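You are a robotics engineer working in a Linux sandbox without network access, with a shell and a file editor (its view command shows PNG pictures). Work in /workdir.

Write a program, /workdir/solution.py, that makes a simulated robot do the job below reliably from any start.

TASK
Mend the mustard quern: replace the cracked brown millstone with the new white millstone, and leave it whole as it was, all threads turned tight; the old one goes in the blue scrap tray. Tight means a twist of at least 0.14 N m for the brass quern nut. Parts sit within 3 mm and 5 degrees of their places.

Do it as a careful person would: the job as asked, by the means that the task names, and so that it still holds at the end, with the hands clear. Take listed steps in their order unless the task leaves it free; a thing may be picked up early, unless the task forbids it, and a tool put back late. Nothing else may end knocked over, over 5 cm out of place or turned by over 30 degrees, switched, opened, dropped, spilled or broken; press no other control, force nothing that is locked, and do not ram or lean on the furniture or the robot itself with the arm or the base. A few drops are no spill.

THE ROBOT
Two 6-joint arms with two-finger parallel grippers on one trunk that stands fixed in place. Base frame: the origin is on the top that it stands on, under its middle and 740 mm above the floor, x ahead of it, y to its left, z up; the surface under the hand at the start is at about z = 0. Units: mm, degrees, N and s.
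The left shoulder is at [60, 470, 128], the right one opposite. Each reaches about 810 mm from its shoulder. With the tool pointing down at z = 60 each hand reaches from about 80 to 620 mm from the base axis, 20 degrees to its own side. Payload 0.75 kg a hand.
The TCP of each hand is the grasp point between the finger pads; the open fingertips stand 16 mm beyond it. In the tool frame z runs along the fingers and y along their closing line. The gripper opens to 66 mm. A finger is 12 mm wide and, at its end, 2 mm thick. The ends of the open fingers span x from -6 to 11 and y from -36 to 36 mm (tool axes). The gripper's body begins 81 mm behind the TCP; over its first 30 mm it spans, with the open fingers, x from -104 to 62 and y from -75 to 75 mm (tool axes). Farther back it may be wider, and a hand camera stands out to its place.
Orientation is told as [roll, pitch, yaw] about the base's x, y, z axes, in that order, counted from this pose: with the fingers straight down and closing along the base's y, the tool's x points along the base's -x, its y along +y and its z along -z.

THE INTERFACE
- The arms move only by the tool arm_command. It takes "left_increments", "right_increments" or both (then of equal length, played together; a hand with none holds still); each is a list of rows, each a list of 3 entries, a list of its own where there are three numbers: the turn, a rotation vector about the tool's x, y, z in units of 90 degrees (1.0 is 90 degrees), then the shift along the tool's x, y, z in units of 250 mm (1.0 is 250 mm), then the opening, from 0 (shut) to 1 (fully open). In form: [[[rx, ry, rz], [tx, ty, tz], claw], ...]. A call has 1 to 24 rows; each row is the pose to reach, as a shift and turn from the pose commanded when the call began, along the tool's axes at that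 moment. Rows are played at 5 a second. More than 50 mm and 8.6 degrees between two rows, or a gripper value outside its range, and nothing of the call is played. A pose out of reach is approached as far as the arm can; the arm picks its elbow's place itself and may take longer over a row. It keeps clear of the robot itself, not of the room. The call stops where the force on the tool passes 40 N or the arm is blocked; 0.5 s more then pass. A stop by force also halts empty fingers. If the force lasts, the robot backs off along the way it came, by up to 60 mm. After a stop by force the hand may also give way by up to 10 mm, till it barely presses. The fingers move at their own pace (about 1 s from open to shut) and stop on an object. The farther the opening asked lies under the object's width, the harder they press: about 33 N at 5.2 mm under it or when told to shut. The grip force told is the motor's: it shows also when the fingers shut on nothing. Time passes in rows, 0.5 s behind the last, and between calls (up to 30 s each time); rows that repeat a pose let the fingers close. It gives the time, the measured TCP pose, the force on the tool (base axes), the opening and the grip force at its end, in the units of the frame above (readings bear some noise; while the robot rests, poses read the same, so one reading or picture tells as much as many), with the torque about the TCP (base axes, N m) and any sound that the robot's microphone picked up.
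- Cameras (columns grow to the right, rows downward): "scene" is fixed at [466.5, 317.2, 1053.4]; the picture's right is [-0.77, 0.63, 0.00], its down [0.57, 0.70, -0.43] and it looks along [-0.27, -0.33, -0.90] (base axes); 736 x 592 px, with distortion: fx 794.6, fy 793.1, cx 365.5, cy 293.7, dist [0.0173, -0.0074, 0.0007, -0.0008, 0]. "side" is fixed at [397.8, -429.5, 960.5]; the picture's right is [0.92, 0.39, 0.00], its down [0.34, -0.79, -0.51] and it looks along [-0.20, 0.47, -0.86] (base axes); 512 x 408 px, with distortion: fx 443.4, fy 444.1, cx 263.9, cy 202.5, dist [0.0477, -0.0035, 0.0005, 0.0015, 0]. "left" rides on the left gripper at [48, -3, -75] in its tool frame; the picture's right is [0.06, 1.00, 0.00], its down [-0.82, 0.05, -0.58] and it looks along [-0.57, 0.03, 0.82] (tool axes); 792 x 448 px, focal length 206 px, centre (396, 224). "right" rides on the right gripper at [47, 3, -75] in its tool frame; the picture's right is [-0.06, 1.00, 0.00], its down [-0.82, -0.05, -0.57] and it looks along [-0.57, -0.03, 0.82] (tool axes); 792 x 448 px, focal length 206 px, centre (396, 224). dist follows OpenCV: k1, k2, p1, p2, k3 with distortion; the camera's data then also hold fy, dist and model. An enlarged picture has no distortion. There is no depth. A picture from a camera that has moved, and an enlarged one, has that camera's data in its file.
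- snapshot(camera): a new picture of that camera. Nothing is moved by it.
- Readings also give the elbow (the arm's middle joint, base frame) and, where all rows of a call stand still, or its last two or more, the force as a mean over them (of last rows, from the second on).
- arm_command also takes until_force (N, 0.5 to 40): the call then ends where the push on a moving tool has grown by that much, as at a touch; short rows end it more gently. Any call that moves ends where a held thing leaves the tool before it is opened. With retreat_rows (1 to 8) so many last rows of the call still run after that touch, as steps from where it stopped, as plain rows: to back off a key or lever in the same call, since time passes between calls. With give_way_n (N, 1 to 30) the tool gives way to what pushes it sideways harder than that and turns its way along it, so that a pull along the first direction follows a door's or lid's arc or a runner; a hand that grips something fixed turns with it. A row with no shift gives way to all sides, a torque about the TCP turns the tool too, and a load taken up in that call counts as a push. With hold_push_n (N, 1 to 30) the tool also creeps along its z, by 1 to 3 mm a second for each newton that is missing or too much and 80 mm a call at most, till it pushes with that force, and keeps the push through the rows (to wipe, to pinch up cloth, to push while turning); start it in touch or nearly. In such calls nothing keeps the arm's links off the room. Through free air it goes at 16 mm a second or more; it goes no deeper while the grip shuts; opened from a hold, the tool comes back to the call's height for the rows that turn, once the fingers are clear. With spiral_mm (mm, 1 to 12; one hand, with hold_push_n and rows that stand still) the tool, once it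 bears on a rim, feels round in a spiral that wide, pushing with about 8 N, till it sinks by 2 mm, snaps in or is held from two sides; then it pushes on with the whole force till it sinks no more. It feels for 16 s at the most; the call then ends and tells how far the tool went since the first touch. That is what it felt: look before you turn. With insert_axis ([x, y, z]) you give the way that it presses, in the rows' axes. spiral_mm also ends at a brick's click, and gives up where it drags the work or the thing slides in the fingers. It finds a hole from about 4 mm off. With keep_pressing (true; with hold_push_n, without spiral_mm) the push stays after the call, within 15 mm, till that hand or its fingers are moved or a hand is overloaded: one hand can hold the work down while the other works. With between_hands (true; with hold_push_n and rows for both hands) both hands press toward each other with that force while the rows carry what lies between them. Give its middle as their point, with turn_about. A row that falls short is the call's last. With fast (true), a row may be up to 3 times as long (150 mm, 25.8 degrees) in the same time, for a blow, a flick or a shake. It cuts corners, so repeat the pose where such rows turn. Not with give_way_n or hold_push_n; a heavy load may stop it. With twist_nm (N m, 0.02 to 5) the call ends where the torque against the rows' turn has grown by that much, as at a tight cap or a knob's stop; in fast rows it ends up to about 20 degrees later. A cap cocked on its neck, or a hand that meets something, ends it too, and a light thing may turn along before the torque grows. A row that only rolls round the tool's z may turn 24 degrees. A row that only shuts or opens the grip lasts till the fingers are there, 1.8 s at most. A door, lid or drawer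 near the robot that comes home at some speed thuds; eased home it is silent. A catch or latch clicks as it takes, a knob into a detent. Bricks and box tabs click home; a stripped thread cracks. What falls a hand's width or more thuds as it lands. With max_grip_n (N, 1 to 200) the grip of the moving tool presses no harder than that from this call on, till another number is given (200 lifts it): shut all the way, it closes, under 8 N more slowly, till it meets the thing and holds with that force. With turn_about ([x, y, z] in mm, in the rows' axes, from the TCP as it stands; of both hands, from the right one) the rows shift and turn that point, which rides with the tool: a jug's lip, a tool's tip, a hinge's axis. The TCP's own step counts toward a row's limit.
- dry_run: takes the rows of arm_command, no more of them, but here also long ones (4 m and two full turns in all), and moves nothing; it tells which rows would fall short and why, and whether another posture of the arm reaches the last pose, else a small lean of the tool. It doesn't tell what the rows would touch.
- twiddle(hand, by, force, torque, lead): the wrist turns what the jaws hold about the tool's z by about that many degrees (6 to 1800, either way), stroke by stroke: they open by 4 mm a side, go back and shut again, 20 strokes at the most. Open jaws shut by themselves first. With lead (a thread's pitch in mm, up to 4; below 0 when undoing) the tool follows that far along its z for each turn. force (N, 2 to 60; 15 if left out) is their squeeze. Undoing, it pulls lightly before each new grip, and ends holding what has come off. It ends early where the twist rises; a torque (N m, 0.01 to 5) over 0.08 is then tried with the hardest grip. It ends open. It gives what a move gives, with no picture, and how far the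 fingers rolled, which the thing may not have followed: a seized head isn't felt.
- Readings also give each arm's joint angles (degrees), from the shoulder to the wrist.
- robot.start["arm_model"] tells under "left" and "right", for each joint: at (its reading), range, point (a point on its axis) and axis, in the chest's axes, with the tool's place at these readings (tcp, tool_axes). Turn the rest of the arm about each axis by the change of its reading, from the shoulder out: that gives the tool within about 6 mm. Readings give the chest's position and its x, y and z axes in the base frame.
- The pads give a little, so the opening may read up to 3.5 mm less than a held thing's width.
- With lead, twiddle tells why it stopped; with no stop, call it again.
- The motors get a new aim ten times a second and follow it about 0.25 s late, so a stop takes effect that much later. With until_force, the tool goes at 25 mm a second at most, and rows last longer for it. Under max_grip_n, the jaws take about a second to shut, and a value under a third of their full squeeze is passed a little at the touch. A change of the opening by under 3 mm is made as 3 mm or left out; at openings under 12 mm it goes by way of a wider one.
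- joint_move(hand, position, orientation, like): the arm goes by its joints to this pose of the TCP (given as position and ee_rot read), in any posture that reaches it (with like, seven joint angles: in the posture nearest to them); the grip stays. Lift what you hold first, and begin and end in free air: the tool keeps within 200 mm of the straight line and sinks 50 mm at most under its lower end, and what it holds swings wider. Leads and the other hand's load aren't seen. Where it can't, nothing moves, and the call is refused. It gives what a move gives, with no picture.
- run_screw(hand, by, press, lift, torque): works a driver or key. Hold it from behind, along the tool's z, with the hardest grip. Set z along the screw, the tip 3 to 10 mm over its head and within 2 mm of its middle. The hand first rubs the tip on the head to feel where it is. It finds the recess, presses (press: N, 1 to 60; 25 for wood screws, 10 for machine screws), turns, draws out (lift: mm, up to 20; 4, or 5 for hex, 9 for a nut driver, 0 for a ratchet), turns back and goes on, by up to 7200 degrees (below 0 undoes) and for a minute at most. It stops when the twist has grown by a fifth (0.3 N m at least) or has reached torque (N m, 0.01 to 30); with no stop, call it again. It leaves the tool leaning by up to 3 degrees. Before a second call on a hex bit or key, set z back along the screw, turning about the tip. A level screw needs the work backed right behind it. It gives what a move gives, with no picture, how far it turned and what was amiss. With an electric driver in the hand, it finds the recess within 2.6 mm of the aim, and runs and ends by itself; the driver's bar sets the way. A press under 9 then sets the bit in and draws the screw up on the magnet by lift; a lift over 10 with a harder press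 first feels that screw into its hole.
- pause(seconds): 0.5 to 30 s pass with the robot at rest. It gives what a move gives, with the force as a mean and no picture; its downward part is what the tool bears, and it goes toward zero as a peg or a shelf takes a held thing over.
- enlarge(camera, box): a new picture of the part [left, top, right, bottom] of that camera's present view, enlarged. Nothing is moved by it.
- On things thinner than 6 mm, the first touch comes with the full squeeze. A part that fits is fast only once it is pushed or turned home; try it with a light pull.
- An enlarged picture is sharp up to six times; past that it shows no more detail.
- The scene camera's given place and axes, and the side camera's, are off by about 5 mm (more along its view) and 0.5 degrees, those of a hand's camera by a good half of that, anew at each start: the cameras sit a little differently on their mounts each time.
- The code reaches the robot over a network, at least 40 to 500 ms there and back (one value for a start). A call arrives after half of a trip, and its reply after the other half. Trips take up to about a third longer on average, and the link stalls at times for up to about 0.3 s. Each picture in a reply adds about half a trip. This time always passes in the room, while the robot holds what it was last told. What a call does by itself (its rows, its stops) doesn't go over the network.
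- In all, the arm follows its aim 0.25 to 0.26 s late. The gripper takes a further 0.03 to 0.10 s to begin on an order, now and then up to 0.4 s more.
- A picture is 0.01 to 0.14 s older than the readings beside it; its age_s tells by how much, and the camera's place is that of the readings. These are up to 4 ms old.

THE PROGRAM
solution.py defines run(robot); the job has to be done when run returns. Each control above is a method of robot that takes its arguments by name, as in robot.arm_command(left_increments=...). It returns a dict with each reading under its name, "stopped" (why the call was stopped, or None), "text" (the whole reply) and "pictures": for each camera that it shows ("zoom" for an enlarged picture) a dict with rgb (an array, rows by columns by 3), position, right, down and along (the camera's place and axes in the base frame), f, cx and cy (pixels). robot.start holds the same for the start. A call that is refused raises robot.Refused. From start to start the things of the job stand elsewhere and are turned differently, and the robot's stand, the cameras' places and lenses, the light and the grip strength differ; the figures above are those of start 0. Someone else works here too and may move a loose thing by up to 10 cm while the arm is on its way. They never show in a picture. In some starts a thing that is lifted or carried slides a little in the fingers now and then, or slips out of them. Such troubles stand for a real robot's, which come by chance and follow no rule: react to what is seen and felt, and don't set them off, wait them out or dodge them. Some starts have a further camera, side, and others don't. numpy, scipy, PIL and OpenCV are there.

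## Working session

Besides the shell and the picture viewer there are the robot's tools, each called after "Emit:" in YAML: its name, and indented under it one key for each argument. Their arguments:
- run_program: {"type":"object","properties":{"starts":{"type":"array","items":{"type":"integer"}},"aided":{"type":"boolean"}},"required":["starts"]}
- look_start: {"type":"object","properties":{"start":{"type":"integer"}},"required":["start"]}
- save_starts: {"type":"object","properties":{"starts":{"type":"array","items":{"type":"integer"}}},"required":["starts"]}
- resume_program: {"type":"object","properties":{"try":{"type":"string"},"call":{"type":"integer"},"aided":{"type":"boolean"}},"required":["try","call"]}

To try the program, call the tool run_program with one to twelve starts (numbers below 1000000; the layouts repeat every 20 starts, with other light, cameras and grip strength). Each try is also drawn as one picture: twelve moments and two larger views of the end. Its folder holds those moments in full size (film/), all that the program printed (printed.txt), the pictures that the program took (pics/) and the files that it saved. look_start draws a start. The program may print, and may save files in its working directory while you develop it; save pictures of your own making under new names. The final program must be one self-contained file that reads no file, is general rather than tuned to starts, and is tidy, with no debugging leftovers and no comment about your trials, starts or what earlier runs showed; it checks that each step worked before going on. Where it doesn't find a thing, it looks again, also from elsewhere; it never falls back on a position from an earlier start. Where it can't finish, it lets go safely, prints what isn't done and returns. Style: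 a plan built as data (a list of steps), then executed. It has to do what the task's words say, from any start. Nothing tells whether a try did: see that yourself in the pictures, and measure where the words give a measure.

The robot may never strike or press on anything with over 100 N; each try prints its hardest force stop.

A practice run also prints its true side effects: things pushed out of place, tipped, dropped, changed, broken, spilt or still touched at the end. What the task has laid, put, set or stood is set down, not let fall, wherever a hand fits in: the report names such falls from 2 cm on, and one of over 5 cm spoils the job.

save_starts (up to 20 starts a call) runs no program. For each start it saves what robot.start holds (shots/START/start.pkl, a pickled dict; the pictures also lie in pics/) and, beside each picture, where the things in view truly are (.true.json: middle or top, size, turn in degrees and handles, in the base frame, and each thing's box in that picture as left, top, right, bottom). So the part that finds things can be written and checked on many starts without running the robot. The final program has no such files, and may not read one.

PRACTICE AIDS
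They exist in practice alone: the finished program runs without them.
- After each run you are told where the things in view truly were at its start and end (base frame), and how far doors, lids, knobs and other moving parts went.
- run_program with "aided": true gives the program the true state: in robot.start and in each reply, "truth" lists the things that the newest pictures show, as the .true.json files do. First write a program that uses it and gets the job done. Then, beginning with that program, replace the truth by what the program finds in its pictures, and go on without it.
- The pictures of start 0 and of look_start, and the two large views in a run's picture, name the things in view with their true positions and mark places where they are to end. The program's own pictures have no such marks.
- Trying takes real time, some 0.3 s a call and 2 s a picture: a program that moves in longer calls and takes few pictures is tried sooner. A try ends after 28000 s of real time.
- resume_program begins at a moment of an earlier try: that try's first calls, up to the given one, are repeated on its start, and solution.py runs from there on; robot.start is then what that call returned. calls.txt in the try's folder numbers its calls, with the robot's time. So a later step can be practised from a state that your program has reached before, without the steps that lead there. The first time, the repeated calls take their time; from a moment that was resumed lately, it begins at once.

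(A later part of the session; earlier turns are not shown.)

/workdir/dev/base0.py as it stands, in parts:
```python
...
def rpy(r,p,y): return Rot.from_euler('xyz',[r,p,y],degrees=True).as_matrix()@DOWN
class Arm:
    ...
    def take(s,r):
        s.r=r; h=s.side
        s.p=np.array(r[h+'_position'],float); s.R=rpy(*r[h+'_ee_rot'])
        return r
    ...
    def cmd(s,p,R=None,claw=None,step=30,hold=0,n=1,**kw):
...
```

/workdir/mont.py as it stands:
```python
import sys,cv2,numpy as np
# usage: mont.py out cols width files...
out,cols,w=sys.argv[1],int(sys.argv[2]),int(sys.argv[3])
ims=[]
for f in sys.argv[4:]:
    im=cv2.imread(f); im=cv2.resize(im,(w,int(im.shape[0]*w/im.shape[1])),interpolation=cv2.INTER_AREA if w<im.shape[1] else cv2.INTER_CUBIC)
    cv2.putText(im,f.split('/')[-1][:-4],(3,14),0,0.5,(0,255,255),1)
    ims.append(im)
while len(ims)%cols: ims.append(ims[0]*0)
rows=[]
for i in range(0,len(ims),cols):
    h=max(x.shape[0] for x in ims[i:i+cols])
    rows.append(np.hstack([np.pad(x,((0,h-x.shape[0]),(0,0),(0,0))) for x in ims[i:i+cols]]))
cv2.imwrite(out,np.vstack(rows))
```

```bash
cd /workdir; d=$(ls -d runs/*|tail -1); ls $d $d/pics | head -60; cut -c1-220 $d/printed.txt | head -100
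```

```text
runs/003_start0:
calls.txt
film
film.png
log.pkl
pics
printed.txt
solution.py

runs/003_start0/pics:
000_left.json
000_left.png
000_right.json
000_right.png
000_scene.json
000_scene.png
000_side.json
000_side.png
002_right.json
002_right.png
004_right.json
004_right.png
007_right.json
007_right.png
009_right.json
009_right.png
012_right.json
012_right.png
014_right.json
014_right.png
016_right.json
016_right.png
018_right.json
018_right.png
021_right.json
021_right.png
023_right.json
023_right.png
025_right.json
025_right.png
027_right.json
027_right.png
time_s: 2.5
left_position: [396.6, 469.9, 284.5]
left_ee_rot: [0.1, 0.8, -0.1]
left_contact_force: [-2.1, -0.7, -2.0]
left_ft_torque: [0.0, -0.1, 0.01]
left_gripper_width: 66.0
left_gripper_force: 0.1
left_joint angles: [0.1, -2.9, 0.0, 82.6, -0.1, 101.1, 0.0]
left_elbow: [103.9, 470.0, 430.9]
right_position: [180.9, -71.7, 227.8]
right_ee_rot: [-0.8, -0.1, 0.3]
right_contact_force: [-1.2, -4.3, -2.0]
right_ft_torque: [-0.09, 0.08, 0.0]
right_gripper_width: 66.0
right_gripper_force: 0.0
right_joint angles: [73.2, 11.7, 0.0, 74.9, -0.3, 94.2, 72.9]
right_elbow: [93.9, -356.0, 409.9]
right joints allow a turn about the tool's z of: [100.0, -240.0]
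chest position: [0.0, 0.1, 128.0]
chest axes: [[1.0, 0.0, 0.0], [0.0, 1.0, 0.0], [0.0, 0.0, 1.0]] dict_keys(['stopped', 'text', 'time_s', 'left_position', 'left_ee_rot', 'left_contact_force', 'left_ft_torque', 'left_gripper_width', 'left_gripper_force', 
 t 2.5 cmd [182. -70. 230.] p [180.9 -71.7 227.8] [-0.8, -0.1, 0.3] F [-1.2, -4.3, -2.0] T [-0.09, 0.08, 0.0] w 66.0 0.0 None
taken dict_keys(['stopped', 'text', 'taken', 'truth', 'pictures']) 1.7058155536651611
(0, 0, 0) t 3.6 cmd [182. -70. 185.] p [181.2 -70.  186.1] [-0.4, -0.2, 0.3] F [1.0, 3.1, 1.2] T [-0.08, 0.04, -0.01] w 66.0 0.0 None
(0, 0, 45) t 5.8 cmd [182. -70. 185.] p [182.  -69.9 184.3] [-0.5, -0.2, 44.5] F [0.8, 1.5, 1.0] T [-0.13, 0.02, 0.0] w 66.0 0.1 None
(0, 0, -45) t 9.1 cmd [182. -70. 185.] p [182.1 -69.9 184.1] [0.1, -0.5, -44.6] F [-0.1, 0.1, -0.2] T [-0.05, -0.03, 0.02] w 66.0 0.1 None
(0, 0, 70) t 13.3 cmd [ 182. -130.  200.] p [ 182.2 -126.5  196. ] [-0.4, 0.6, 70.0] F [1.7, 5.5, 1.0] T [0.12, -0.08, -0.01] w 66.0 0.1 None
(0, -45, 73) t 15.4 cmd [ 182. -160.  130.] p [ 182.1 -158.8  129.4] [-1.4, -44.5, 74.5] F [1.5, 3.7, 0.0] T [-0.05, 0.04, 0.06] w 66.0 0.0 None
(0, -75, 73) t 16.8 cmd [ 157. -155.  100.] p [ 176.1 -156.9  124. ] [-1.1, -51.3, 74.3] F [0.9, 3.2, 0.3] T [-0.02, 0.0, 0.04] w 66.0 0.1 None
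(0, 0, 70) t 17.9 cmd [ 182. -170.  200.] p [ 176.1 -158.8  122.4] [-0.2, -50.7, 73.1] F [-0.4, 3.1, -0.6] T [0.04, -0.06, -0.12] w 66.0 0.1 None
(0, 0, 0) t 20.3 cmd [ 147. -279.  100.] p [ 182.8 -147.3   71.4] [40.9, -41.8, 20.3] F [-0.1, -0.6, 0.5] T [0.18, 0.14, -0.08] w 66.0 0.1 stopped in row 7 (right hand): the force on the tool passed its limit at 62 N (th
(0, 0, 60) t 22.4 cmd [ 147. -279.  100.] p [ 185.5 -137.    91.8] [-4.7, -59.1, 79.0] F [-1.6, -0.3, 19.0] T [0.34, 0.76, -0.05] w 65.8 0.0 None
(0, 0, 0) t 24.1 cmd [ 182. -170.  230.] p [ 163.6 -162.1  124.3] [18.9, -52.0, 49.9] F [0.5, -1.6, -2.1] T [0.08, 0.05, 0.11] w 66.0 0.0 None
(0, 0, 0) t 25.1 cmd [182. -70. 230.] p [ 159.2 -159.8  126.2] [18.5, -51.9, 50.3] F [1.2, -0.6, -1.7] T [0.1, 0.0, 0.08] w 66.0 0.1 None
s t 26.1 cmd [183. -70. 230.] p [ 159.8 -158.8  128.1] [18.5, -52.1, 50.2] F [0.7, -0.7, -1.5] T [0.08, 0.02, 0.11] w 66.0 0.1 None
     [71.3, -25.5, 0.0, 152.4, 126.2, 1.9, -113.5]
s t 26.9 cmd [184. -70. 230.] p [ 159.7 -158.1  128.9] [18.6, -52.2, 50.1] F [-0.2, -1.8, -1.5] T [0.03, 0.02, -0.03] w 66.0 0.0 None
     [71.3, -25.5, 0.0, 152.2, 126.5, 1.9, -113.7]
s t 27.7 cmd [185. -70. 230.] p [ 160.  -158.1  129.2] [18.5, -52.2, 50.1] F [1.6, -0.1, -1.1] T [0.1, 0.03, 0.11] w 66.0 0.0 None
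     [71.3, -25.5, 0.0, 152.2, 126.2, 1.8, -113.4]
s t 28.5 cmd [186. -70. 230.] p [ 160.1 -158.1  129.3] [18.3, -52.2, 50.2] F [1.8, -1.2, -2.0] T [0.08, 0.04, 0.11] w 66.0 0.0 None
     [71.4, -25.5, 0.0, 152.1, 125.3, 1.6, -112.5]
s t 29.3 cmd [187. -70. 230.] p [ 160.2 -157.3  130. ] [18.2, -52.3, 50.4] F [1.6, -0.9, -0.8] T [0.02, 0.05, 0.0] w 66.0 0.1 None
     [71.5, -25.5, 0.0, 152.0, 124.7, 1.6, -112.1]
s t 30.1 cmd [188. -70. 230.] p [ 160.3 -156.4  131.2] [18.4, -52.4, 50.3] F [0.8, -1.2, -0.8] T [0.09, 0.05, 0.05] w 66.0 0.1 None
     [71.5, -25.5, 0.0, 151.8, 123.9, 1.5, -111.3]
s t 30.9 cmd [187. -70. 230.] p [ 160.2 -156.3  131.3] [18.4, -52.4, 50.3] F [1.0, -1.3, -1.2] T [0.01, 0.08, 0.02] w 66.0 0.1 None
     [71.5, -25.5, 0.0, 151.8, 123.6, 1.5, -110.9]
s t 31.7 cmd [186. -70. 230.] p [ 160.1 -156.2  131.5] [18.4, -52.4, 50.3] F [1.5, 0.3, -1.0] T [0.1, 0.07, 0.1] w 66.0 0.1 None
     [71.5, -25.5, 0.0, 151.7, 122.7, 1.5, -109.9]
s t 32.6 cmd [185. -70. 230.] p [ 160.1 -156.1  131.7] [18.4, -52.4, 50.2] F [2.8, 1.1, -0.4] T [0.08, -0.02, 0.08] w 66.0 0.1 None
     [71.6, -25.5, 0.0, 151.7, 122.7, 1.5, -109.9]
s t 33.4 cmd [184. -70. 230.] p [ 159.9 -156.3  131.9] [18.7, -52.4, 50.0] F [1.7, 2.9, -0.8] T [0.03, -0.01, 0.08] w 66.0 0.0 None
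     [71.6, -25.6, 0.0, 151.7, 123.0, 1.5, -110.1]
s t 34.2 cmd [183. -70. 230.] p [ 159.8 -156.4  131.8] [18.6, -52.4, 50.2] F [1.0, 2.4, -0.2] T [-0.04, 0.02, -0.11] w 66.0 0.0 None
     [71.6, -25.6, 0.0, 151.7, 123.7, 1.5, -110.8]
s t 35.0 cmd [182. -70. 230.] p [ 159.5 -156.4  132.7] [18.6, -52.6, 50.1] F [1.6, 3.2, 0.4] T [-0.08, -0.01, -0.09] w 66.0 0.1 None
     [71.6, -25.8, 0.0, 151.8, 123.8, 1.5, -110.9]
s t 35.9 cmd [181. -70. 230.] p [ 159.7 -156.6  132.7] [18.8, -52.6, 50.0] F [1.3, 3.0, 0.5] T [-0.07, -0.04, -0.06] w 66.0 0.1 None
     [71.6, -25.8, 0.0, 151.9, 124.6, 1.5, -111.7]
s t 36.7 cmd [180. -70. 230.] p [ 159.4 -157.9  131.4] [18.6, -52.5, 50.2] F [1.2, 3.6, 1.4] T [-0.11, -0.06, -0.03] w 66.0 0.1 None
     [71.6, -25.9, 0.0, 152.1, 125.8, 1.6, -113.0]
s t 37.5 cmd [180. -69. 230.] p [ 159.1 -157.7  131.7] [18.9, -52.5, 49.9] F [2.2, 2.7, -0.3] T [0.05, 0.0, 0.07] w 66.0 0.1 None
     [71.6, -25.9, 0.0, 152.1, 126.9, 1.6, -113.9]
s t 38.3 cmd [180. -68. 230.] p [ 157.8 -157.1  132. ] [18.9, -52.5, 50.0] F [2.5, 1.6, -1.0] T [0.08, 0.04, 0.11] w 66.0 0.1 None
     [72.0, -26.0, 0.0, 152.1, 128.7, 1.4, -115.6]
s t 39.1 cmd [180. -67. 230.] p [ 157.8 -157.2  131.9] [18.9, -52.5, 50.0] F [1.7, 1.2, 0.2] T [0.04, 0.01, 0.08] w 66.0 0.1 None
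     [72.0, -26.0, 0.0, 152.1, 128.8, 1.4, -115.6]
s t 39.9 cmd [180. -66. 230.] p [ 155.8 -156.7  131.9] [19.1, -52.4, 49.9] F [1.2, -0.6, -0.4] T [0.11, 0.01, 0.11] w 66.0 0.0 None
     [72.5, -26.0, 0.0, 152.0, 130.7, 1.1, -117.2]
s t 40.7 cmd [180. -65. 230.] p [ 155.7 -156.7  131.9] [19.3, -52.3, 49.6] F [2.0, 0.7, -0.8] T [0.09, -0.01, 0.07] w 66.0 0.1 None
     [72.5, -26.0, 0.0, 152.0, 131.0, 1.1, -117.2]
s t 41.5 cmd [180. -64. 230.] p [ 155.1 -156.9  131.7] [19.1, -52.2, 49.8] F [1.0, -0.3, -1.4] T [0.12, 0.01, 0.07] w 66.0 0.0 None
     [72.7, -26.0, 0.0, 152.0, 131.3, 0.8, -117.5]
s t 42.3 cmd [180. -65. 230.] p [ 155.  -156.9  131.7] [18.9, -52.2, 50.0] F [1.1, 0.3, 0.0] T [0.04, 0.03, -0.02] w 66.0 0.0 None
     [72.8, -26.0, 0.0, 152.0, 131.3, 0.8, -117.6]
s t 43.1 cmd [180. -66. 230.] p [ 155.8 -157.   131.6] [19.1, -52.3, 49.9] F [-1.7, -0.4, 0.2] T [-0.11, 0.03, -0.04] w 66.0 0.0 None
     [72.5, -26.0, 0.0, 152.1, 131.3, 1.1, -117.8]
s t 43.9 cmd [180. -67. 230.] p [ 155.8 -157.   131.7] [18.9, -52.4, 50.2] F [-0.6, -0.8, 0.4] T [-0.08, -0.04, -0.12] w 66.0 0.0 None
     [72.5, -26.0, 0.0, 152.1, 131.0, 1.1, -117.7]
s t 44.7 cmd [180. -68. 230.] p [ 157.1 -157.3  131.7] [18.8, -52.5, 50.1] F [-1.0, -0.3, 0.5] T [-0.08, -0.04, -0.08] w 66.0 0.1 None
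     [72.1, -26.0, 0.0, 152.1, 130.2, 1.3, -117.1]
s t 45.5 cmd [180. -69. 230.] p [ 157.6 -157.4  131.6] [18.9, -52.5, 50.0] F [-1.8, -1.4, 0.7] T [-0.09, -0.03, -0.06] w 66.0 0.0 None
     [72.0, -25.9, 0.0, 152.1, 129.5, 1.5, -116.4]
s t 46.4 cmd [180. -70. 230.] p [ 158.8 -157.8  131.3] [18.9, -52.5, 49.9] F [-0.5, 1.3, -0.9] T [-0.08, -0.01, -0.09] w 66.0 0.0 None
     [71.6, -25.9, 0.0, 152.2, 126.6, 1.7, -113.7]
s t 47.2 cmd [180. -71. 230.] p [ 159.8 -157.8  130.9] [18.8, -52.5, 50.0] F [0.7, 1.7, 0.5] T [-0.08, 0.0, -0.12] w 66.0 0.1 None
     [71.2, -25.8, 0.0, 152.2, 124.0, 2.0, -111.4]
s t 48.0 cmd [180. -72. 230.] p [ 159.9 -157.9  130.6] [18.8, -52.5, 50.1] F [-0.1, 1.4, 0.4] T [-0.1, 0.0, -0.1] w 66.0 0.1 None
     [71.1, -25.8, 0.0, 152.2, 122.7, 2.2, -110.2]
s t 48.8 cmd [180. -72. 231.] p [ 160.7 -158.6  129.3] [19.0, -52.2, 49.8] F [0.4, 2.7, -0.3] T [-0.09, -0.01, -0.14] w 66.0 0.0 None
     [70.8, -25.7, 0.0, 152.3, 117.3, 2.4, -104.6]
s t 49.6 cmd [180. -72. 232.] p [ 161.3 -159.5  130.3] [18.8, -52.4, 50.0] F [0.7, 3.1, 0.5] T [-0.05, -0.05, -0.1] w 66.0 0.1 None
     [70.5, -25.9, 0.0, 152.3, 114.6, 2.5, -102.3]
s t 50.5 cmd [180. -72. 233.] p [ 160.1 -160.3  131.1] [19.3, -52.3, 49.7] F [0.6, 3.1, 0.9] T [-0.01, -0.03, -0.09] w 66.0 0.0 None
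     [70.7, -26.3, 0.0, 152.4, 108.2, 2.5, -95.6]
s t 51.4 cmd [180. -72. 234.] p [ 160.8 -161.3  131.2] [19.2, -52.2, 49.6] F [0.8, 2.8, 0.9] T [-0.05, -0.03, -0.12] w 66.0 0.0 None
     [70.4, -26.6, 0.0, 152.5, 102.1, 2.6, -89.6]
s t 52.2 cmd [180. -72. 235.] p [ 160.5 -161.8  131.6] [19.0, -52.3, 50.0] F [0.0, 2.1, -0.6] T [-0.03, -0.04, -0.12] w 66.0 0.0 None
     [70.4, -26.7, 0.0, 152.5, 98.3, 2.6, -86.0]
s t 53.0 cmd [180. -72. 236.] p [ 160.4 -162.   132.2] [18.9, -52.4, 50.1] F [-0.5, 2.9, 0.7] T [-0.02, -0.05, -0.05] w 66.0 0.1 None
```

```bash
cd /workdir && d=runs/003_start0; python3 mont.py /tmp/m.png 2 792 $d/pics/{002,004,007,009,012,014}_right.png; python3 -c "
import pickle
L=pickle.load(open('$d/log.pkl','rb'))
for i in (6,7,8):
    print([l for l in L[i][0]['text'].split('\n') if not l.startswith(('left','chest'))],L[i][0]['stopped'])
print(L[6][0].keys())
"
```

```text
['time_s: 16.8', 'right_position: [176.1, -156.9, 124.0]', 'right_ee_rot: [-1.1, -51.3, 74.3]', 'right_contact_force: [0.9, 3.2, 0.3]', 'right_ft_torque: [-0.02, 0.0, 0.04]', 'right_gripper_width: 66.0', 'right_gripper_force: 0.1', 'right_joint angles: [66.9, -23.0, 0.0, 149.5, 62.7, 5.2, -67.3]', 'right_elbow: [36.2, -526.9, 427.1]', "right hand out of reach, approached as far as the arm can: row 2 (row 2: the arm can't take that pose from this posture; short by 6.0 mm and 5.0 degrees)", "right joints allow a turn about the tool's z of: [260.0, -110.0]"] None
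['time_s: 17.9', 'right_position: [176.1, -158.8, 122.4]', 'right_ee_rot: [-0.2, -50.7, 73.1]', 'right_contact_force: [-0.4, 3.1, -0.6]', 'right_ft_torque: [0.04, -0.06, -0.12]', 'right_gripper_width: 66.0', 'right_gripper_force: 0.1', 'right_joint angles: [66.7, -23.1, 0.0, 149.5, 57.4, 5.7, -61.4]', 'right_elbow: [35.1, -527.7, 427.0]', "right hand out of reach, approached as far as the arm can: row 1 (row 1: the arm can't take that pose from this posture; short by 9.0 mm and 6.0 degrees)", "right joints allow a turn about the tool's z of: [240.0, -120.0]"] None
['time_s: 20.3', 'right_position: [182.8, -147.3, 71.4]', 'right_ee_rot: [40.9, -41.8, 20.3]', 'right_contact_force: [-0.1, -0.6, 0.5]', 'right_ft_torque: [0.18, 0.14, -0.08]', 'right_gripper_width: 66.0', 'right_gripper_force: 0.1', 'right_joint angles: [66.0, -8.5, 0.0, 154.8, 165.3, 22.5, -134.0]', 'right_elbow: [65.9, -457.0, 433.9]', "right joints allow a turn about the tool's z of: [310.0, -40.0]", 'stops so far: 1, the hardest at 62 N', 'stopped in row 7 (right hand): the force on the tool passed its limit at 62 N (the readings are from after the stop); the commanded pose is now the measured one'] stopped in row 7 (right hand): the force on the tool passed its limit at 62 N (the readings are from after the stop); the commanded pose is now the measured one
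dict_keys(['stopped', 'text', 'time_s', 'left_position', 'left_ee_rot', 'left_contact_force', 'left_ft_torque', 'left_gripper_width', 'left_gripper_force', 'left_joint angles', 'left_elbow', 'right_position', 'right_ee_rot', 'right_contact_force', 'right_ft_torque', 'right_gripper_width', 'right_gripper_force', 'right_joint angles', 'right_elbow', 'right hand out of reach, approached as far as the arm can', "right joints allow a turn about the tool's z of", 'chest position', 'chest axes', 'truth'])
```

View /tmp/m.png

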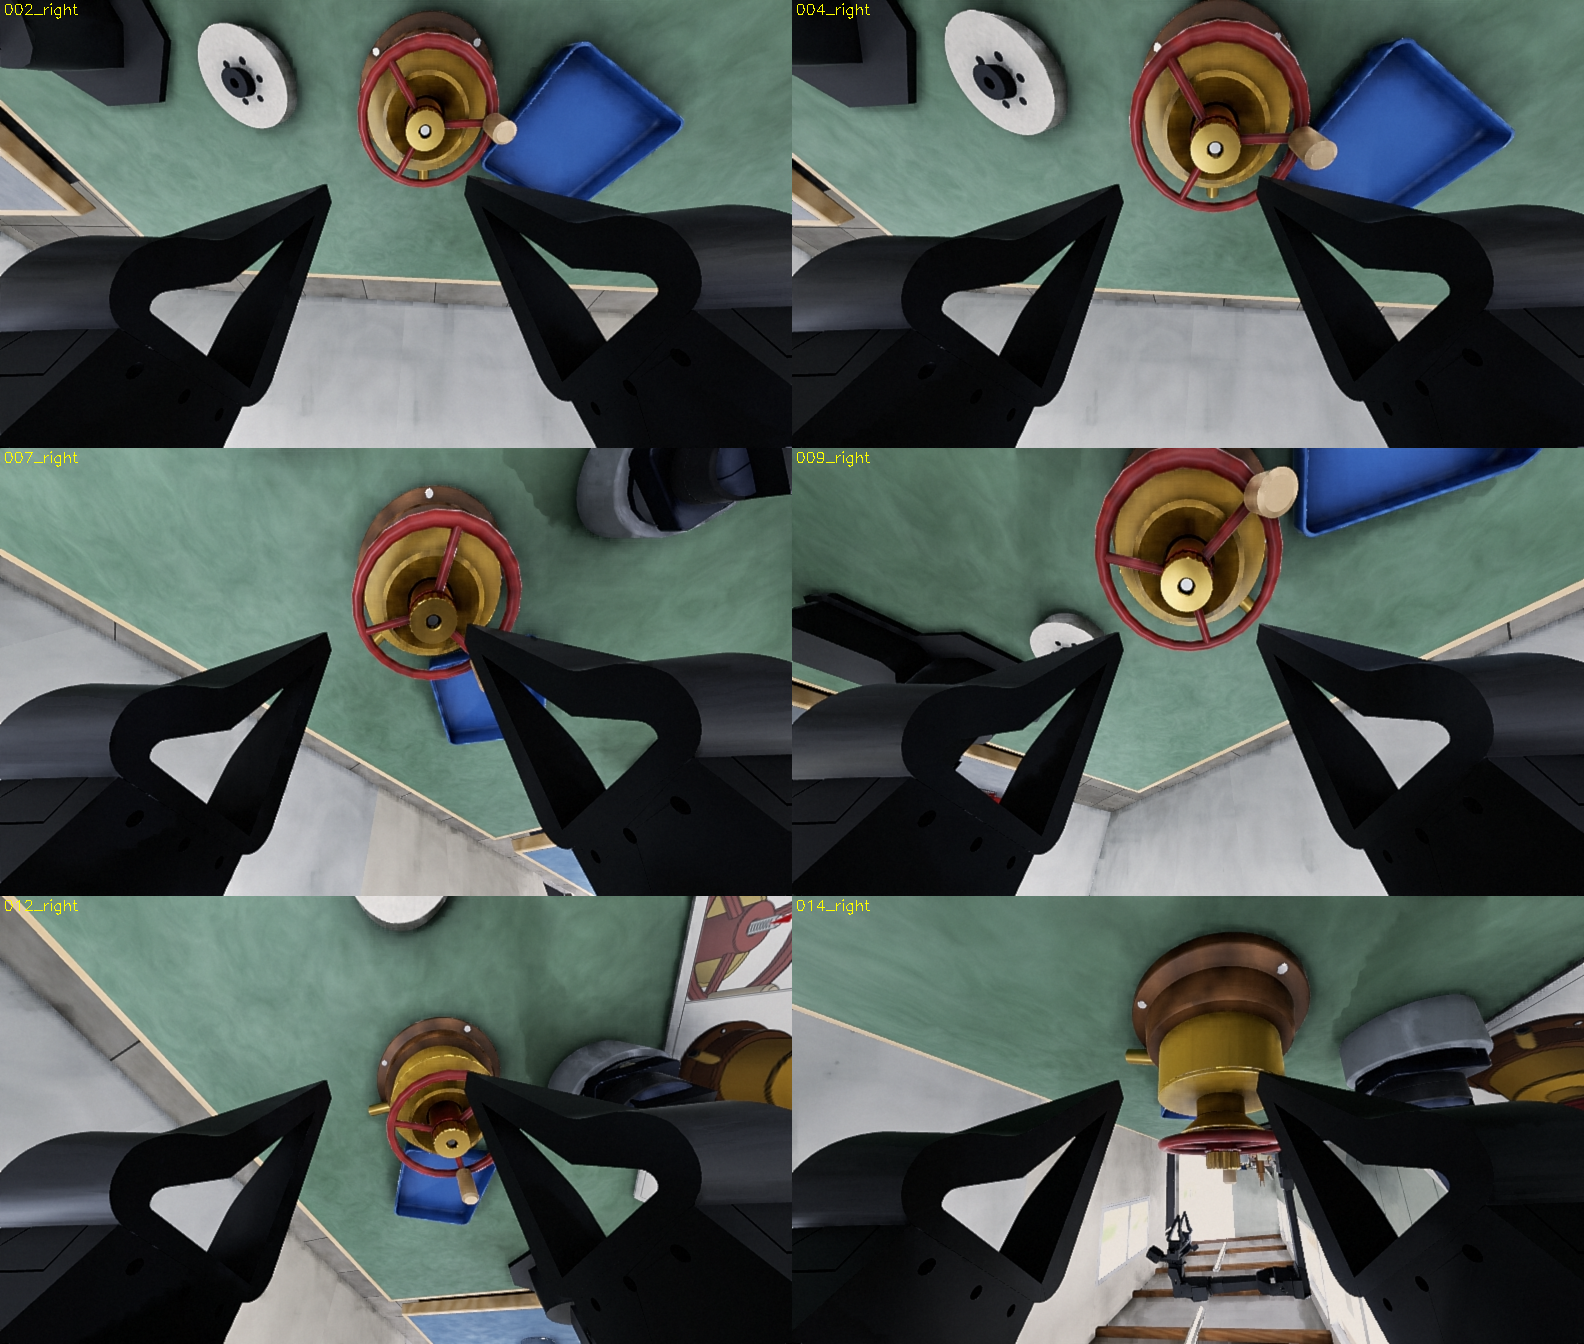

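```bash
cd /workdir
cat > /tmp/t1.py <<'E'
import numpy as np,cv2,pickle
from scipy.spatial.transform import Rotation as Rot
d=pickle.load(open('shots/0/start.pkl','rb'))
L=pickle.load(open('runs/003_start0/log.pkl','rb'))
def proj(p,P):
    R=np.array([p['right'],p['down'],p['along']]);q=(P-p['position'])@R.T
    z=np.maximum(q[...,2],1);x=q[...,0]/z;y=q[...,1]/z
    if 'dist' in p:
        k1,k2,p1,p2,k3=p['dist'];r=x*x+y*y;g=1+k1*r+k2*r*r
        x,y=x*g+2*p1*x*y+p2*(r+2*x*x),y*g+p1*(r+2*y*y)+2*p2*x*y
    return np.stack([p['f']*x+p['cx'],p.get('fy',p['f'])*y+p['cy']],-1)
X,Y=np.meshgrid(np.arange(-50,500.),np.arange(-400,250.),indexing='ij')
P=np.stack([X,Y,0*X],-1)
out=[]
for p in (d['pictures']['scene'],L[0][1]):
    uv=proj(p,P).astype(np.float32)
    im=cv2.remap(p['rgb'],uv[...,0],uv[...,1],cv2.INTER_LINEAR).astype(np.float32)
    m=((im[...,1]>im[...,0]*1.1)&(im[...,1]>im[...,2]*1.03)&(im[...,1]>40)).astype(np.uint8)
    m=cv2.erode(m,np.ones((7,7))).astype(np.float32)
    g=np.log(im.sum(-1)+5)
    b=lambda s:cv2.GaussianBlur(g*m,(0,0),s)/(cv2.GaussianBlur(m,(0,0),s)+1e-4)
    t=(b(1.0)-b(5))*m
    print(t[m>0].std())
    out.append(np.clip(128+t*3000,0,255))
cv2.imwrite('/tmp/m.png',np.hstack(out))
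E
python3 /tmp/t1.py
```

```text
0.022325441
0.020394204[ WARN:0@2.331] global loadsave.cpp:1063 imwrite_ Unsupported depth image for selected encoder is fallbacked to CV_8U.
```

View /tmp/m.png

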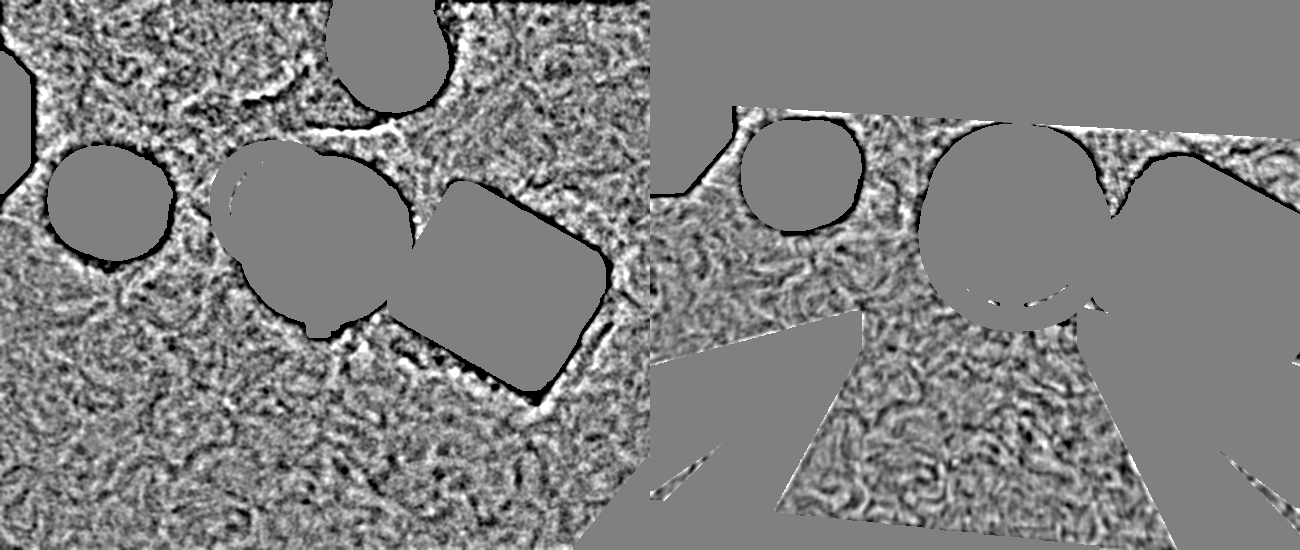

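```bash
cd /workdir && cat > dev/e2.py <<'E'
def run(robot):
    T={t['name']:t for t in robot.start['truth']}
    q=np.array(T['brass quern nut']['centre']);q[2]=0
    side='left' if q[1]>0 else 'right'; sg=1 if side=='left' else -1
    arms={h:Arm(robot,h) for h in ('left','right')}
    a=arms[side]
    log=[];tiles=[];f=open('log.txt','w')
    def show(tag):
        h=side;r=a.r
        print(tag,r['time_s'],(a.p-a.cp).round(1),Rot.from_matrix(a.R@a.cR.T).as_rotvec(degrees=True).round(1),'F',r[h+'_contact_force'],r[h+'_joint angles'],r['stopped'],[k for k in r if 'reach' in k],file=f)
    def shot(box=None):
        r=robot.snapshot(camera=side) if box is None else robot.enlarge(camera=side,box=box)
        log.append(({k:v for k,v in a.r.items() if k!='pictures'},list(r['pictures'].values())[0]))
    for h,s in (('left',1),('right',-1)):
        arms[h].cmd([330,s*470,300],rpy(0,0,0),step=45)
    tiles.append(robot.snapshot(camera='scene')['pictures']['scene'])
    for x in (0,368):
        for y in (0,296):
            tiles.append(robot.enlarge(camera='scene',box=[x,y,x+368,y+296])['pictures']['zoom'])
    for d,o in [([0,0,260],(0,0,0)),([0,0,190],(0,0,0)),([0,0,190],(0,0,-40)),([0,0,190],(0,0,-70)),([0,0,190],(0,0,30)),([30,0,200],(0,25,-70)),([30,0,200],(0,0,-70)),([60,160,200],(0,0,-40)),([60,160,80],(0,0,-40)),([60,160,80],(0,0,0)),([120,260,80],(0,0,0)),([120,260,80],(0,0,-60)),([120,260,150],(10,0,-60)),([120,260,150],(-10,0,-60)),([120,260,150],(0,10,-60)),([120,260,150],(0,-10,-60)),([60,160,230],(0,0,-60)),([0,0,230],(0,0,0)),([0,0,190],(0,0,0))]:
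        a.cmd(q+np.array(d)*[1,sg,1],rpy(o[0]*sg,o[1],o[2]*sg)); show(str(d)+str(o)); shot()
    for w in (1,0.5,0):
        a.cmd(a.cp,claw=w); shot(); shot([297,130,495,242])
    for i in range(3):
        a.take(robot.pause(seconds=1)); show('pause')
    for ax in range(3):
        for dd in [1,1,1,1,1,1,-1,-1,-1,-1,-1,-1,-1,-1]:
            a.cmd(a.cp+np.eye(3)[ax]*dd); show('s%d %d'%(ax,dd))
    pickle.dump((robot.start,tiles,log),open('log.pkl','wb'))
E
cat dev/base0.py dev/e2.py > solution.py
```

```text
(no output)
```

Emit:
run_program:
  starts: [0,2,26]
  aided: true

```text
start 0: the program ran to its end; ended at 86 s after 99 calls; force stops 0; side effects: none; picture: runs/004_start0/film.png
truly, at the start (base frame, mm): new white millstone middle [147.0, -279.0, 21.0], turned 156.0 degrees; yellow stone cover middle [182.0, -70.0, 73.0], turned 90.0 degrees; red hand wheel middle [182.0, -69.0, 122.0], turned 90.0 degrees; brass quern nut middle [182.0, -70.0, 133.0], turned 90.0 degrees; quern scrap top [233.0, 105.0, 4.0], turned 60.0 degrees
truly, at the end (base frame, mm): new white millstone middle [147.0, -279.0, 21.0], turned 156.0 degrees; yellow stone cover middle [182.0, -70.0, 73.0], turned 90.0 degrees; red hand wheel middle [182.0, -69.0, 122.0], turned 90.0 degrees; brass quern nut middle [182.0, -70.0, 133.0], turned 90.0 degrees; cracked brown millstone middle [182.0, -70.0, 69.0], turned 90.0 degrees; quern scrap top [233.0, 105.0, 4.0], turned 60.0 degrees; blue scrap tray middle [233.0, 105.0, 15.0], turned 60.0 degrees; quern leaflet middle [-166.0, 38.0, 133.0], turned 89.0 degrees

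start 2: the program ran to its end; ended at 91 s after 99 calls; force stops 0; side effects: none; picture: runs/004_start2/film.png
truly, at the start (base frame, mm): new white millstone middle [290.0, 202.0, 21.0], turned -172.0 degrees; yellow stone cover middle [218.0, 70.0, 73.0], turned -90.0 degrees; red hand wheel middle [218.0, 69.0, 122.0], turned -90.0 degrees; brass quern nut middle [218.0, 70.0, 133.0], turned -90.0 degrees; cracked brown millstone middle [218.0, 70.0, 69.0], turned -90.0 degrees; quern scrap top [185.0, -180.0, 4.0], turned -110.0 degrees; quern leaflet middle [483.0, 86.0, 133.0], turned -88.0 degrees; blue scrap tray middle [185.0, -180.0, 15.0], turned -110.0 degrees
truly, at the end (base frame, mm): new white millstone middle [290.0, 202.0, 21.0], turned -172.0 degrees; yellow stone cover middle [218.0, 70.0, 73.0], turned -90.0 degrees; red hand wheel middle [218.0, 69.0, 122.0], turned -90.0 degrees; brass quern nut middle [218.0, 70.0, 133.0], turned -90.0 degrees; cracked brown millstone middle [218.0, 70.0, 69.0], turned -90.0 degrees; quern scrap top [185.0, -180.0, 4.0], turned -110.0 degrees; quern leaflet middle [483.0, 86.0, 133.0], turned -88.0 degrees; blue scrap tray middle [185.0, -180.0, 15.0], turned -110.0 degrees

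start 26: the program ran to its end; ended at 89 s after 99 calls; force stops 0; side effects: none; picture: runs/004_start26/film.png
truly, at the start (base frame, mm): new white millstone middle [126.0, -197.0, 21.0], turned 79.0 degrees; yellow stone cover middle [132.0, 30.0, 73.0], turned 90.0 degrees; red hand wheel middle [132.0, 31.0, 122.0], turned 90.0 degrees; brass quern nut middle [132.0, 30.0, 133.0], turned 90.0 degrees; cracked brown millstone middle [132.0, 30.0, 69.0], turned 90.0 degrees; quern scrap top [83.0, 235.0, 4.0], turned 87.0 degrees; blue scrap tray middle [83.0, 235.0, 15.0], turned 87.0 degrees
truly, at the end (base frame, mm): new white millstone middle [126.0, -197.0, 21.0], turned 79.0 degrees; yellow stone cover middle [132.0, 30.0, 73.0], turned 90.0 degrees; red hand wheel middle [132.0, 31.0, 122.0], turned 90.0 degrees; brass quern nut middle [132.0, 30.0, 133.0], turned 90.0 degrees; cracked brown millstone middle [132.0, 30.0, 69.0], turned 90.0 degrees; quern scrap top [83.0, 235.0, 4.0], turned 87.0 degrees; blue scrap tray middle [83.0, 235.0, 15.0], turned 87.0 degrees; quern leaflet middle [-210.0, 19.0, 133.0], turned 101.0 degrees
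```

```bash
cd /workdir; d=$(ls -d runs/*start0|tail -1); cat $d/log.txt | sed 's/ None \[\]//' | cut -c1-150 | sed -n '1,50p'
```

```text
[0, 0, 260](0, 0, 0) 7.1 [ 0.2 -1.7 -1.3] [-0.3 -0.4  0.1] F [-1.5, -4.9, -3.0] [73.2, 12.1, 0.0, 68.3, -0.4, 99.7, 73.0]
[0, 0, 190](0, 0, 0) 8.7 [ 1.   1.7 -2. ] [-0.7 -0.3 -0. ] F [1.8, 4.5, 1.7] [73.2, 12.5, 0.0, 81.4, -0.4, 86.7, 73.2]
[0, 0, 190](0, 0, -40) 10.8 [ 0.9  1.1 -4.5] [-0.9 -0.2 -0.1] F [0.7, 2.8, 1.0] [73.2, 12.5, 0.0, 81.9, -0.4, 86.4, 33.3]
[0, 0, 190](0, 0, -70) 12.5 [ 0.8  1.  -4.5] [-0.8 -0.2 -0.4] F [1.7, 5.9, 1.9] [73.2, 12.4, 0.0, 81.9, -0.4, 86.4, 3.6]
[0, 0, 190](0, 0, 30) 16.3 [ 0.8  0.6 -4.4] [-0.9 -0.3  0.1] F [1.1, 3.5, 0.8] [73.2, 12.4, 0.0, 82.0, -0.4, 86.4, 103.1]
[30, 0, 200](0, 25, -70) 20.1 [ 0.8 -0.4 -0.7] [-0.4 -0.3 -0.2] F [-3.1, -7.7, -3.7] [69.4, 33.5, 0.0, 49.9, -0.7, 122.0, -0.6]
[30, 0, 200](0, 0, -70) 21.6 [-0.2  2.6 -6.6] [-1.5 -0.1  0.1] F [2.2, 6.8, 0.7] [69.6, 15.0, 0.0, 76.7, -0.6, 89.7, -0.6]
[60, 160, 200](0, 0, -40) 23.6 [-0.9  1.7 -1.3] [-0.6  0.   0.5] F [3.1, 3.7, 2.4] [53.3, -10.2, 0.0, 107.0, -0.3, 83.7, 12.8]
[60, 160, 80](0, 0, -40) 25.2 [0.3 1.3 4.6] [ 0.4 -0.6  0.2] F [0.1, 0.7, 3.1] [53.1, -4.0, 0.0, 123.3, -0.3, 60.0, 12.9]
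[60, 160, 80](0, 0, 0) 27.1 [0.1 0.7 2.7] [ 0.1 -0.4  0.3] F [-0.1, -0.2, 1.2] [53.0, -3.7, 0.0, 123.4, -0.3, 59.9, 52.8]
[120, 260, 80](0, 0, 0) 28.7 [ 1.7  3.  -1.6] [-0.3  0.3  0. ] F [2.5, 1.2, -1.1] [30.4, -6.2, 0.0, 127.2, -0.1, 59.4, 30.4]
[120, 260, 80](0, 0, -60) 31.3 [ 1.5  1.6 -1.2] [ 0.   0.2 -0.6] F [4.7, 2.5, 0.0] [30.1, -6.5, 0.0, 127.5, 0.1, 59.3, -29.4]
[120, 260, 150](10, 0, -60) 32.6 [-2.6 -1.8 -4.6] [-0.4  0.8 -0.1] F [0.9, 0.3, -2.8] [36.4, -15.4, 0.0, 123.0, -9.6, 69.5, -20.4]
[120, 260, 150](-10, 0, -60) 34.1 [-3.  -0.1  0.2] [-0.  -0.2 -0. ] F [-4.3, -1.2, -1.5] [24.5, -9.7, 0.0, 116.6, 8.2, 79.0, -37.5]
[120, 260, 150](0, 10, -60) 35.5 [-1.2 -1.2 -0.8] [0.3 0.2 0. ] F [-3.0, -1.2, -1.2] [33.0, -7.3, 0.0, 114.1, -4.2, 82.0, -26.2]
[120, 260, 150](0, -10, -60) 37.1 [ 1.   1.  -0.2] [-0.3  0.4 -0.1] F [2.8, 2.1, 2.0] [26.3, -17.7, 0.0, 124.2, 6.0, 65.9, -35.7]
[60, 160, 230](0, 0, -60) 38.9 [-1.7 -2.  -1.6] [ 0.2 -0.   0.1] F [-2.3, -3.3, -1.8] [52.7, -11.6, 0.0, 102.7, 0.1, 88.8, -7.4]
[0, 0, 230](0, 0, 0) 41.5 [ 0.9 -3.  -3.5] [-0.2 -0.5  0.3] F [-2.4, -5.3, -3.2] [73.0, 11.1, 0.0, 76.0, -0.5, 92.9, 72.6]
[0, 0, 190](0, 0, 0) 42.7 [ 1.2 -0.2  3.2] [ 0.1 -0.4  0.2] F [1.3, 0.8, 2.5] [73.0, 11.5, 0.0, 81.8, -0.3, 86.5, 72.8]
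pause 48.9 [ 0.9 -0.9  0.9] [-0.2 -0.4  0.1] F [-0.4, 0.0, 0.8] [73.1, 11.6, 0.0, 82.1, -0.4, 86.4, 73.0]
pause 50.5 [ 0.7 -1.2  0.6] [-0.3 -0.4  0.1] F [0.2, -1.3, 0.5] [73.1, 11.6, 0.0, 82.2, -0.4, 86.4, 73.0]
pause 52.1 [ 0.7 -1.2  0.5] [-0.3 -0.4  0.1] F [-0.6, -2.5, -0.5] [73.1, 11.6, 0.0, 82.2, -0.4, 86.4, 73.0]
s0 1 52.9 [-0.3 -1.2  0.4] [-0.3 -0.4  0.1] F [0.1, -2.2, -0.4] [73.1, 11.6, 0.0, 82.2, -0.4, 86.4, 73.0]
s0 1 53.7 [-1.4 -0.9 -0.2] [-0.4 -0.4  0.1] F [-2.1, -3.7, -1.3] [73.1, 11.7, 0.0, 82.2, -0.4, 86.4, 73.0]
s0 1 54.5 [-2.4 -1.2 -0.7] [-0.6 -0.3  0.1] F [-2.3, -4.7, -2.5] [73.1, 11.8, 0.0, 82.2, -0.4, 86.6, 73.0]
s0 1 55.3 [-2.6 -1.1 -1.2] [-0.7 -0.3  0.1] F [-2.0, -5.7, -1.7] [73.0, 11.9, 0.0, 82.1, -0.4, 86.6, 72.9]
s0 1 56.1 [-1.9 -1.2 -0.8] [-0.6 -0.3  0.1] F [-1.1, -3.0, -1.7] [72.8, 11.9, 0.0, 82.0, -0.4, 86.6, 72.7]
s0 1 56.9 [-2.4 -1.  -1.3] [-0.7 -0.3  0.1] F [-2.0, -4.6, -1.3] [72.7, 12.0, 0.0, 82.0, -0.4, 86.6, 72.6]
s0 -1 57.7 [-0.9 -0.9 -1.2] [-0.6 -0.3  0.1] F [-0.9, -5.7, -2.6] [72.7, 12.1, 0.0, 81.8, -0.4, 86.6, 72.5]
s0 -1 58.5 [ 0.2 -0.8 -1.1] [-0.6 -0.3  0.1] F [-1.7, -3.5, -2.2] [72.7, 12.1, 0.0, 81.8, -0.4, 86.6, 72.5]
s0 -1 59.3 [ 1.2 -0.6 -1.1] [-0.6 -0.3  0.1] F [-0.9, -2.9, -0.9] [72.7, 12.1, 0.0, 81.8, -0.4, 86.6, 72.6]
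s0 -1 60.1 [ 1.7 -0.4 -1.1] [-0.6 -0.3  0.1] F [-0.9, -0.8, -0.6] [72.8, 12.1, 0.0, 81.7, -0.4, 86.6, 72.6]
s0 -1 61.0 [ 1.5 -0.2 -1. ] [-0.6 -0.3  0.1] F [0.4, 0.8, 1.3] [72.9, 12.1, 0.0, 81.7, -0.4, 86.6, 72.8]
s0 -1 61.8 [ 1.8  0.3 -1.2] [-0.6 -0.3  0.1] F [0.8, 0.4, 1.0] [73.0, 12.1, 0.0, 81.7, -0.4, 86.6, 72.9]
s0 -1 62.6 [ 1.6  0.6 -1.3] [-0.6 -0.3  0.1] F [-0.9, -0.5, -0.3] [73.2, 12.1, 0.0, 81.7, -0.4, 86.6, 73.1]
s0 -1 63.4 [ 1.7  1.  -1.2] [-0.6 -0.3  0.1] F [1.0, 2.0, 1.4] [73.4, 12.2, 0.0, 81.7, -0.4, 86.6, 73.2]
s1 1 64.2 [ 1.7 -0.1 -1.3] [-0.6 -0.3  0.1] F [0.6, 0.4, -0.1] [73.4, 12.2, 0.0, 81.7, -0.4, 86.6, 73.2]
s1 1 65.2 [ 1.5 -1.  -1.3] [-0.6 -0.3  0.1] F [-1.0, -2.0, -1.9] [73.4, 12.2, 0.0, 81.7, -0.4, 86.6, 73.3]
s1 1 66.0 [ 1.5 -2.  -1.2] [-0.7 -0.3  0.1] F [-1.4, -5.4, -2.5] [73.4, 12.2, 0.0, 81.7, -0.4, 86.7, 73.3]
s1 1 66.8 [ 1.5 -2.2 -0.8] [-0.6 -0.3  0.1] F [-1.1, -5.1, -2.1] [73.4, 12.3, 0.0, 81.5, -0.4, 86.8, 73.3]
s1 1 67.7 [ 1.3 -1.9 -1.7] [-0.6 -0.3  0.1] F [-1.2, -5.6, -1.6] [73.5, 12.6, 0.0, 81.2, -0.5, 86.8, 73.3]
s1 1 68.5 [ 1.8 -2.2 -1.4] [-0.6 -0.3  0.1] F [-1.5, -5.8, -1.8] [73.5, 12.7, 0.0, 80.9, -0.5, 86.8, 73.3]
s1 -1 69.3 [ 1.8 -1.2 -1.2] [-0.6 -0.3  0.1] F [-0.5, -5.4, -1.9] [73.5, 12.7, 0.0, 80.9, -0.5, 86.9, 73.3]
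s1 -1 70.1 [ 1.7 -0.1 -1.1] [-0.6 -0.3  0.1] F [0.5, -1.6, -0.2] [73.5, 12.7, 0.0, 80.9, -0.5, 86.9, 73.3]
s1 -1 70.9 [ 1.7  0.9 -1.2] [-0.6 -0.3  0.1] F [0.2, 2.2, 0.9] [73.5, 12.8, 0.0, 80.9, -0.5, 86.9, 73.3]
s1 -1 71.7 [ 1.2  1.3 -2.9] [-0.8 -0.3  0.1] F [1.1, 3.9, 2.8] [73.5, 12.8, 0.0, 81.2, -0.5, 86.8, 73.3]
s1 -1 72.5 [ 1.2  1.6 -3.6] [-1.  -0.2  0.1] F [1.3, 4.7, 1.8] [73.5, 12.7, 0.0, 81.3, -0.5, 86.8, 73.3]
s1 -1 73.3 [ 0.8  1.7 -4.5] [-1.2 -0.2  0.1] F [2.0, 5.4, 2.1] [73.5, 12.7, 0.0, 81.6, -0.5, 86.8, 73.4]
s1 -1 74.1 [ 0.7  2.3 -4.9] [-1.3 -0.2  0.1] F [1.7, 5.9, 1.9] [73.5, 12.7, 0.0, 81.7, -0.5, 86.8, 73.4]
s1 -1 74.9 [ 0.4  2.3 -5.8] [-1.5 -0.1  0.1] F [2.1, 6.8, 0.8] [73.5, 12.6, 0.0, 82.0, -0.5, 86.8, 73.4]
```

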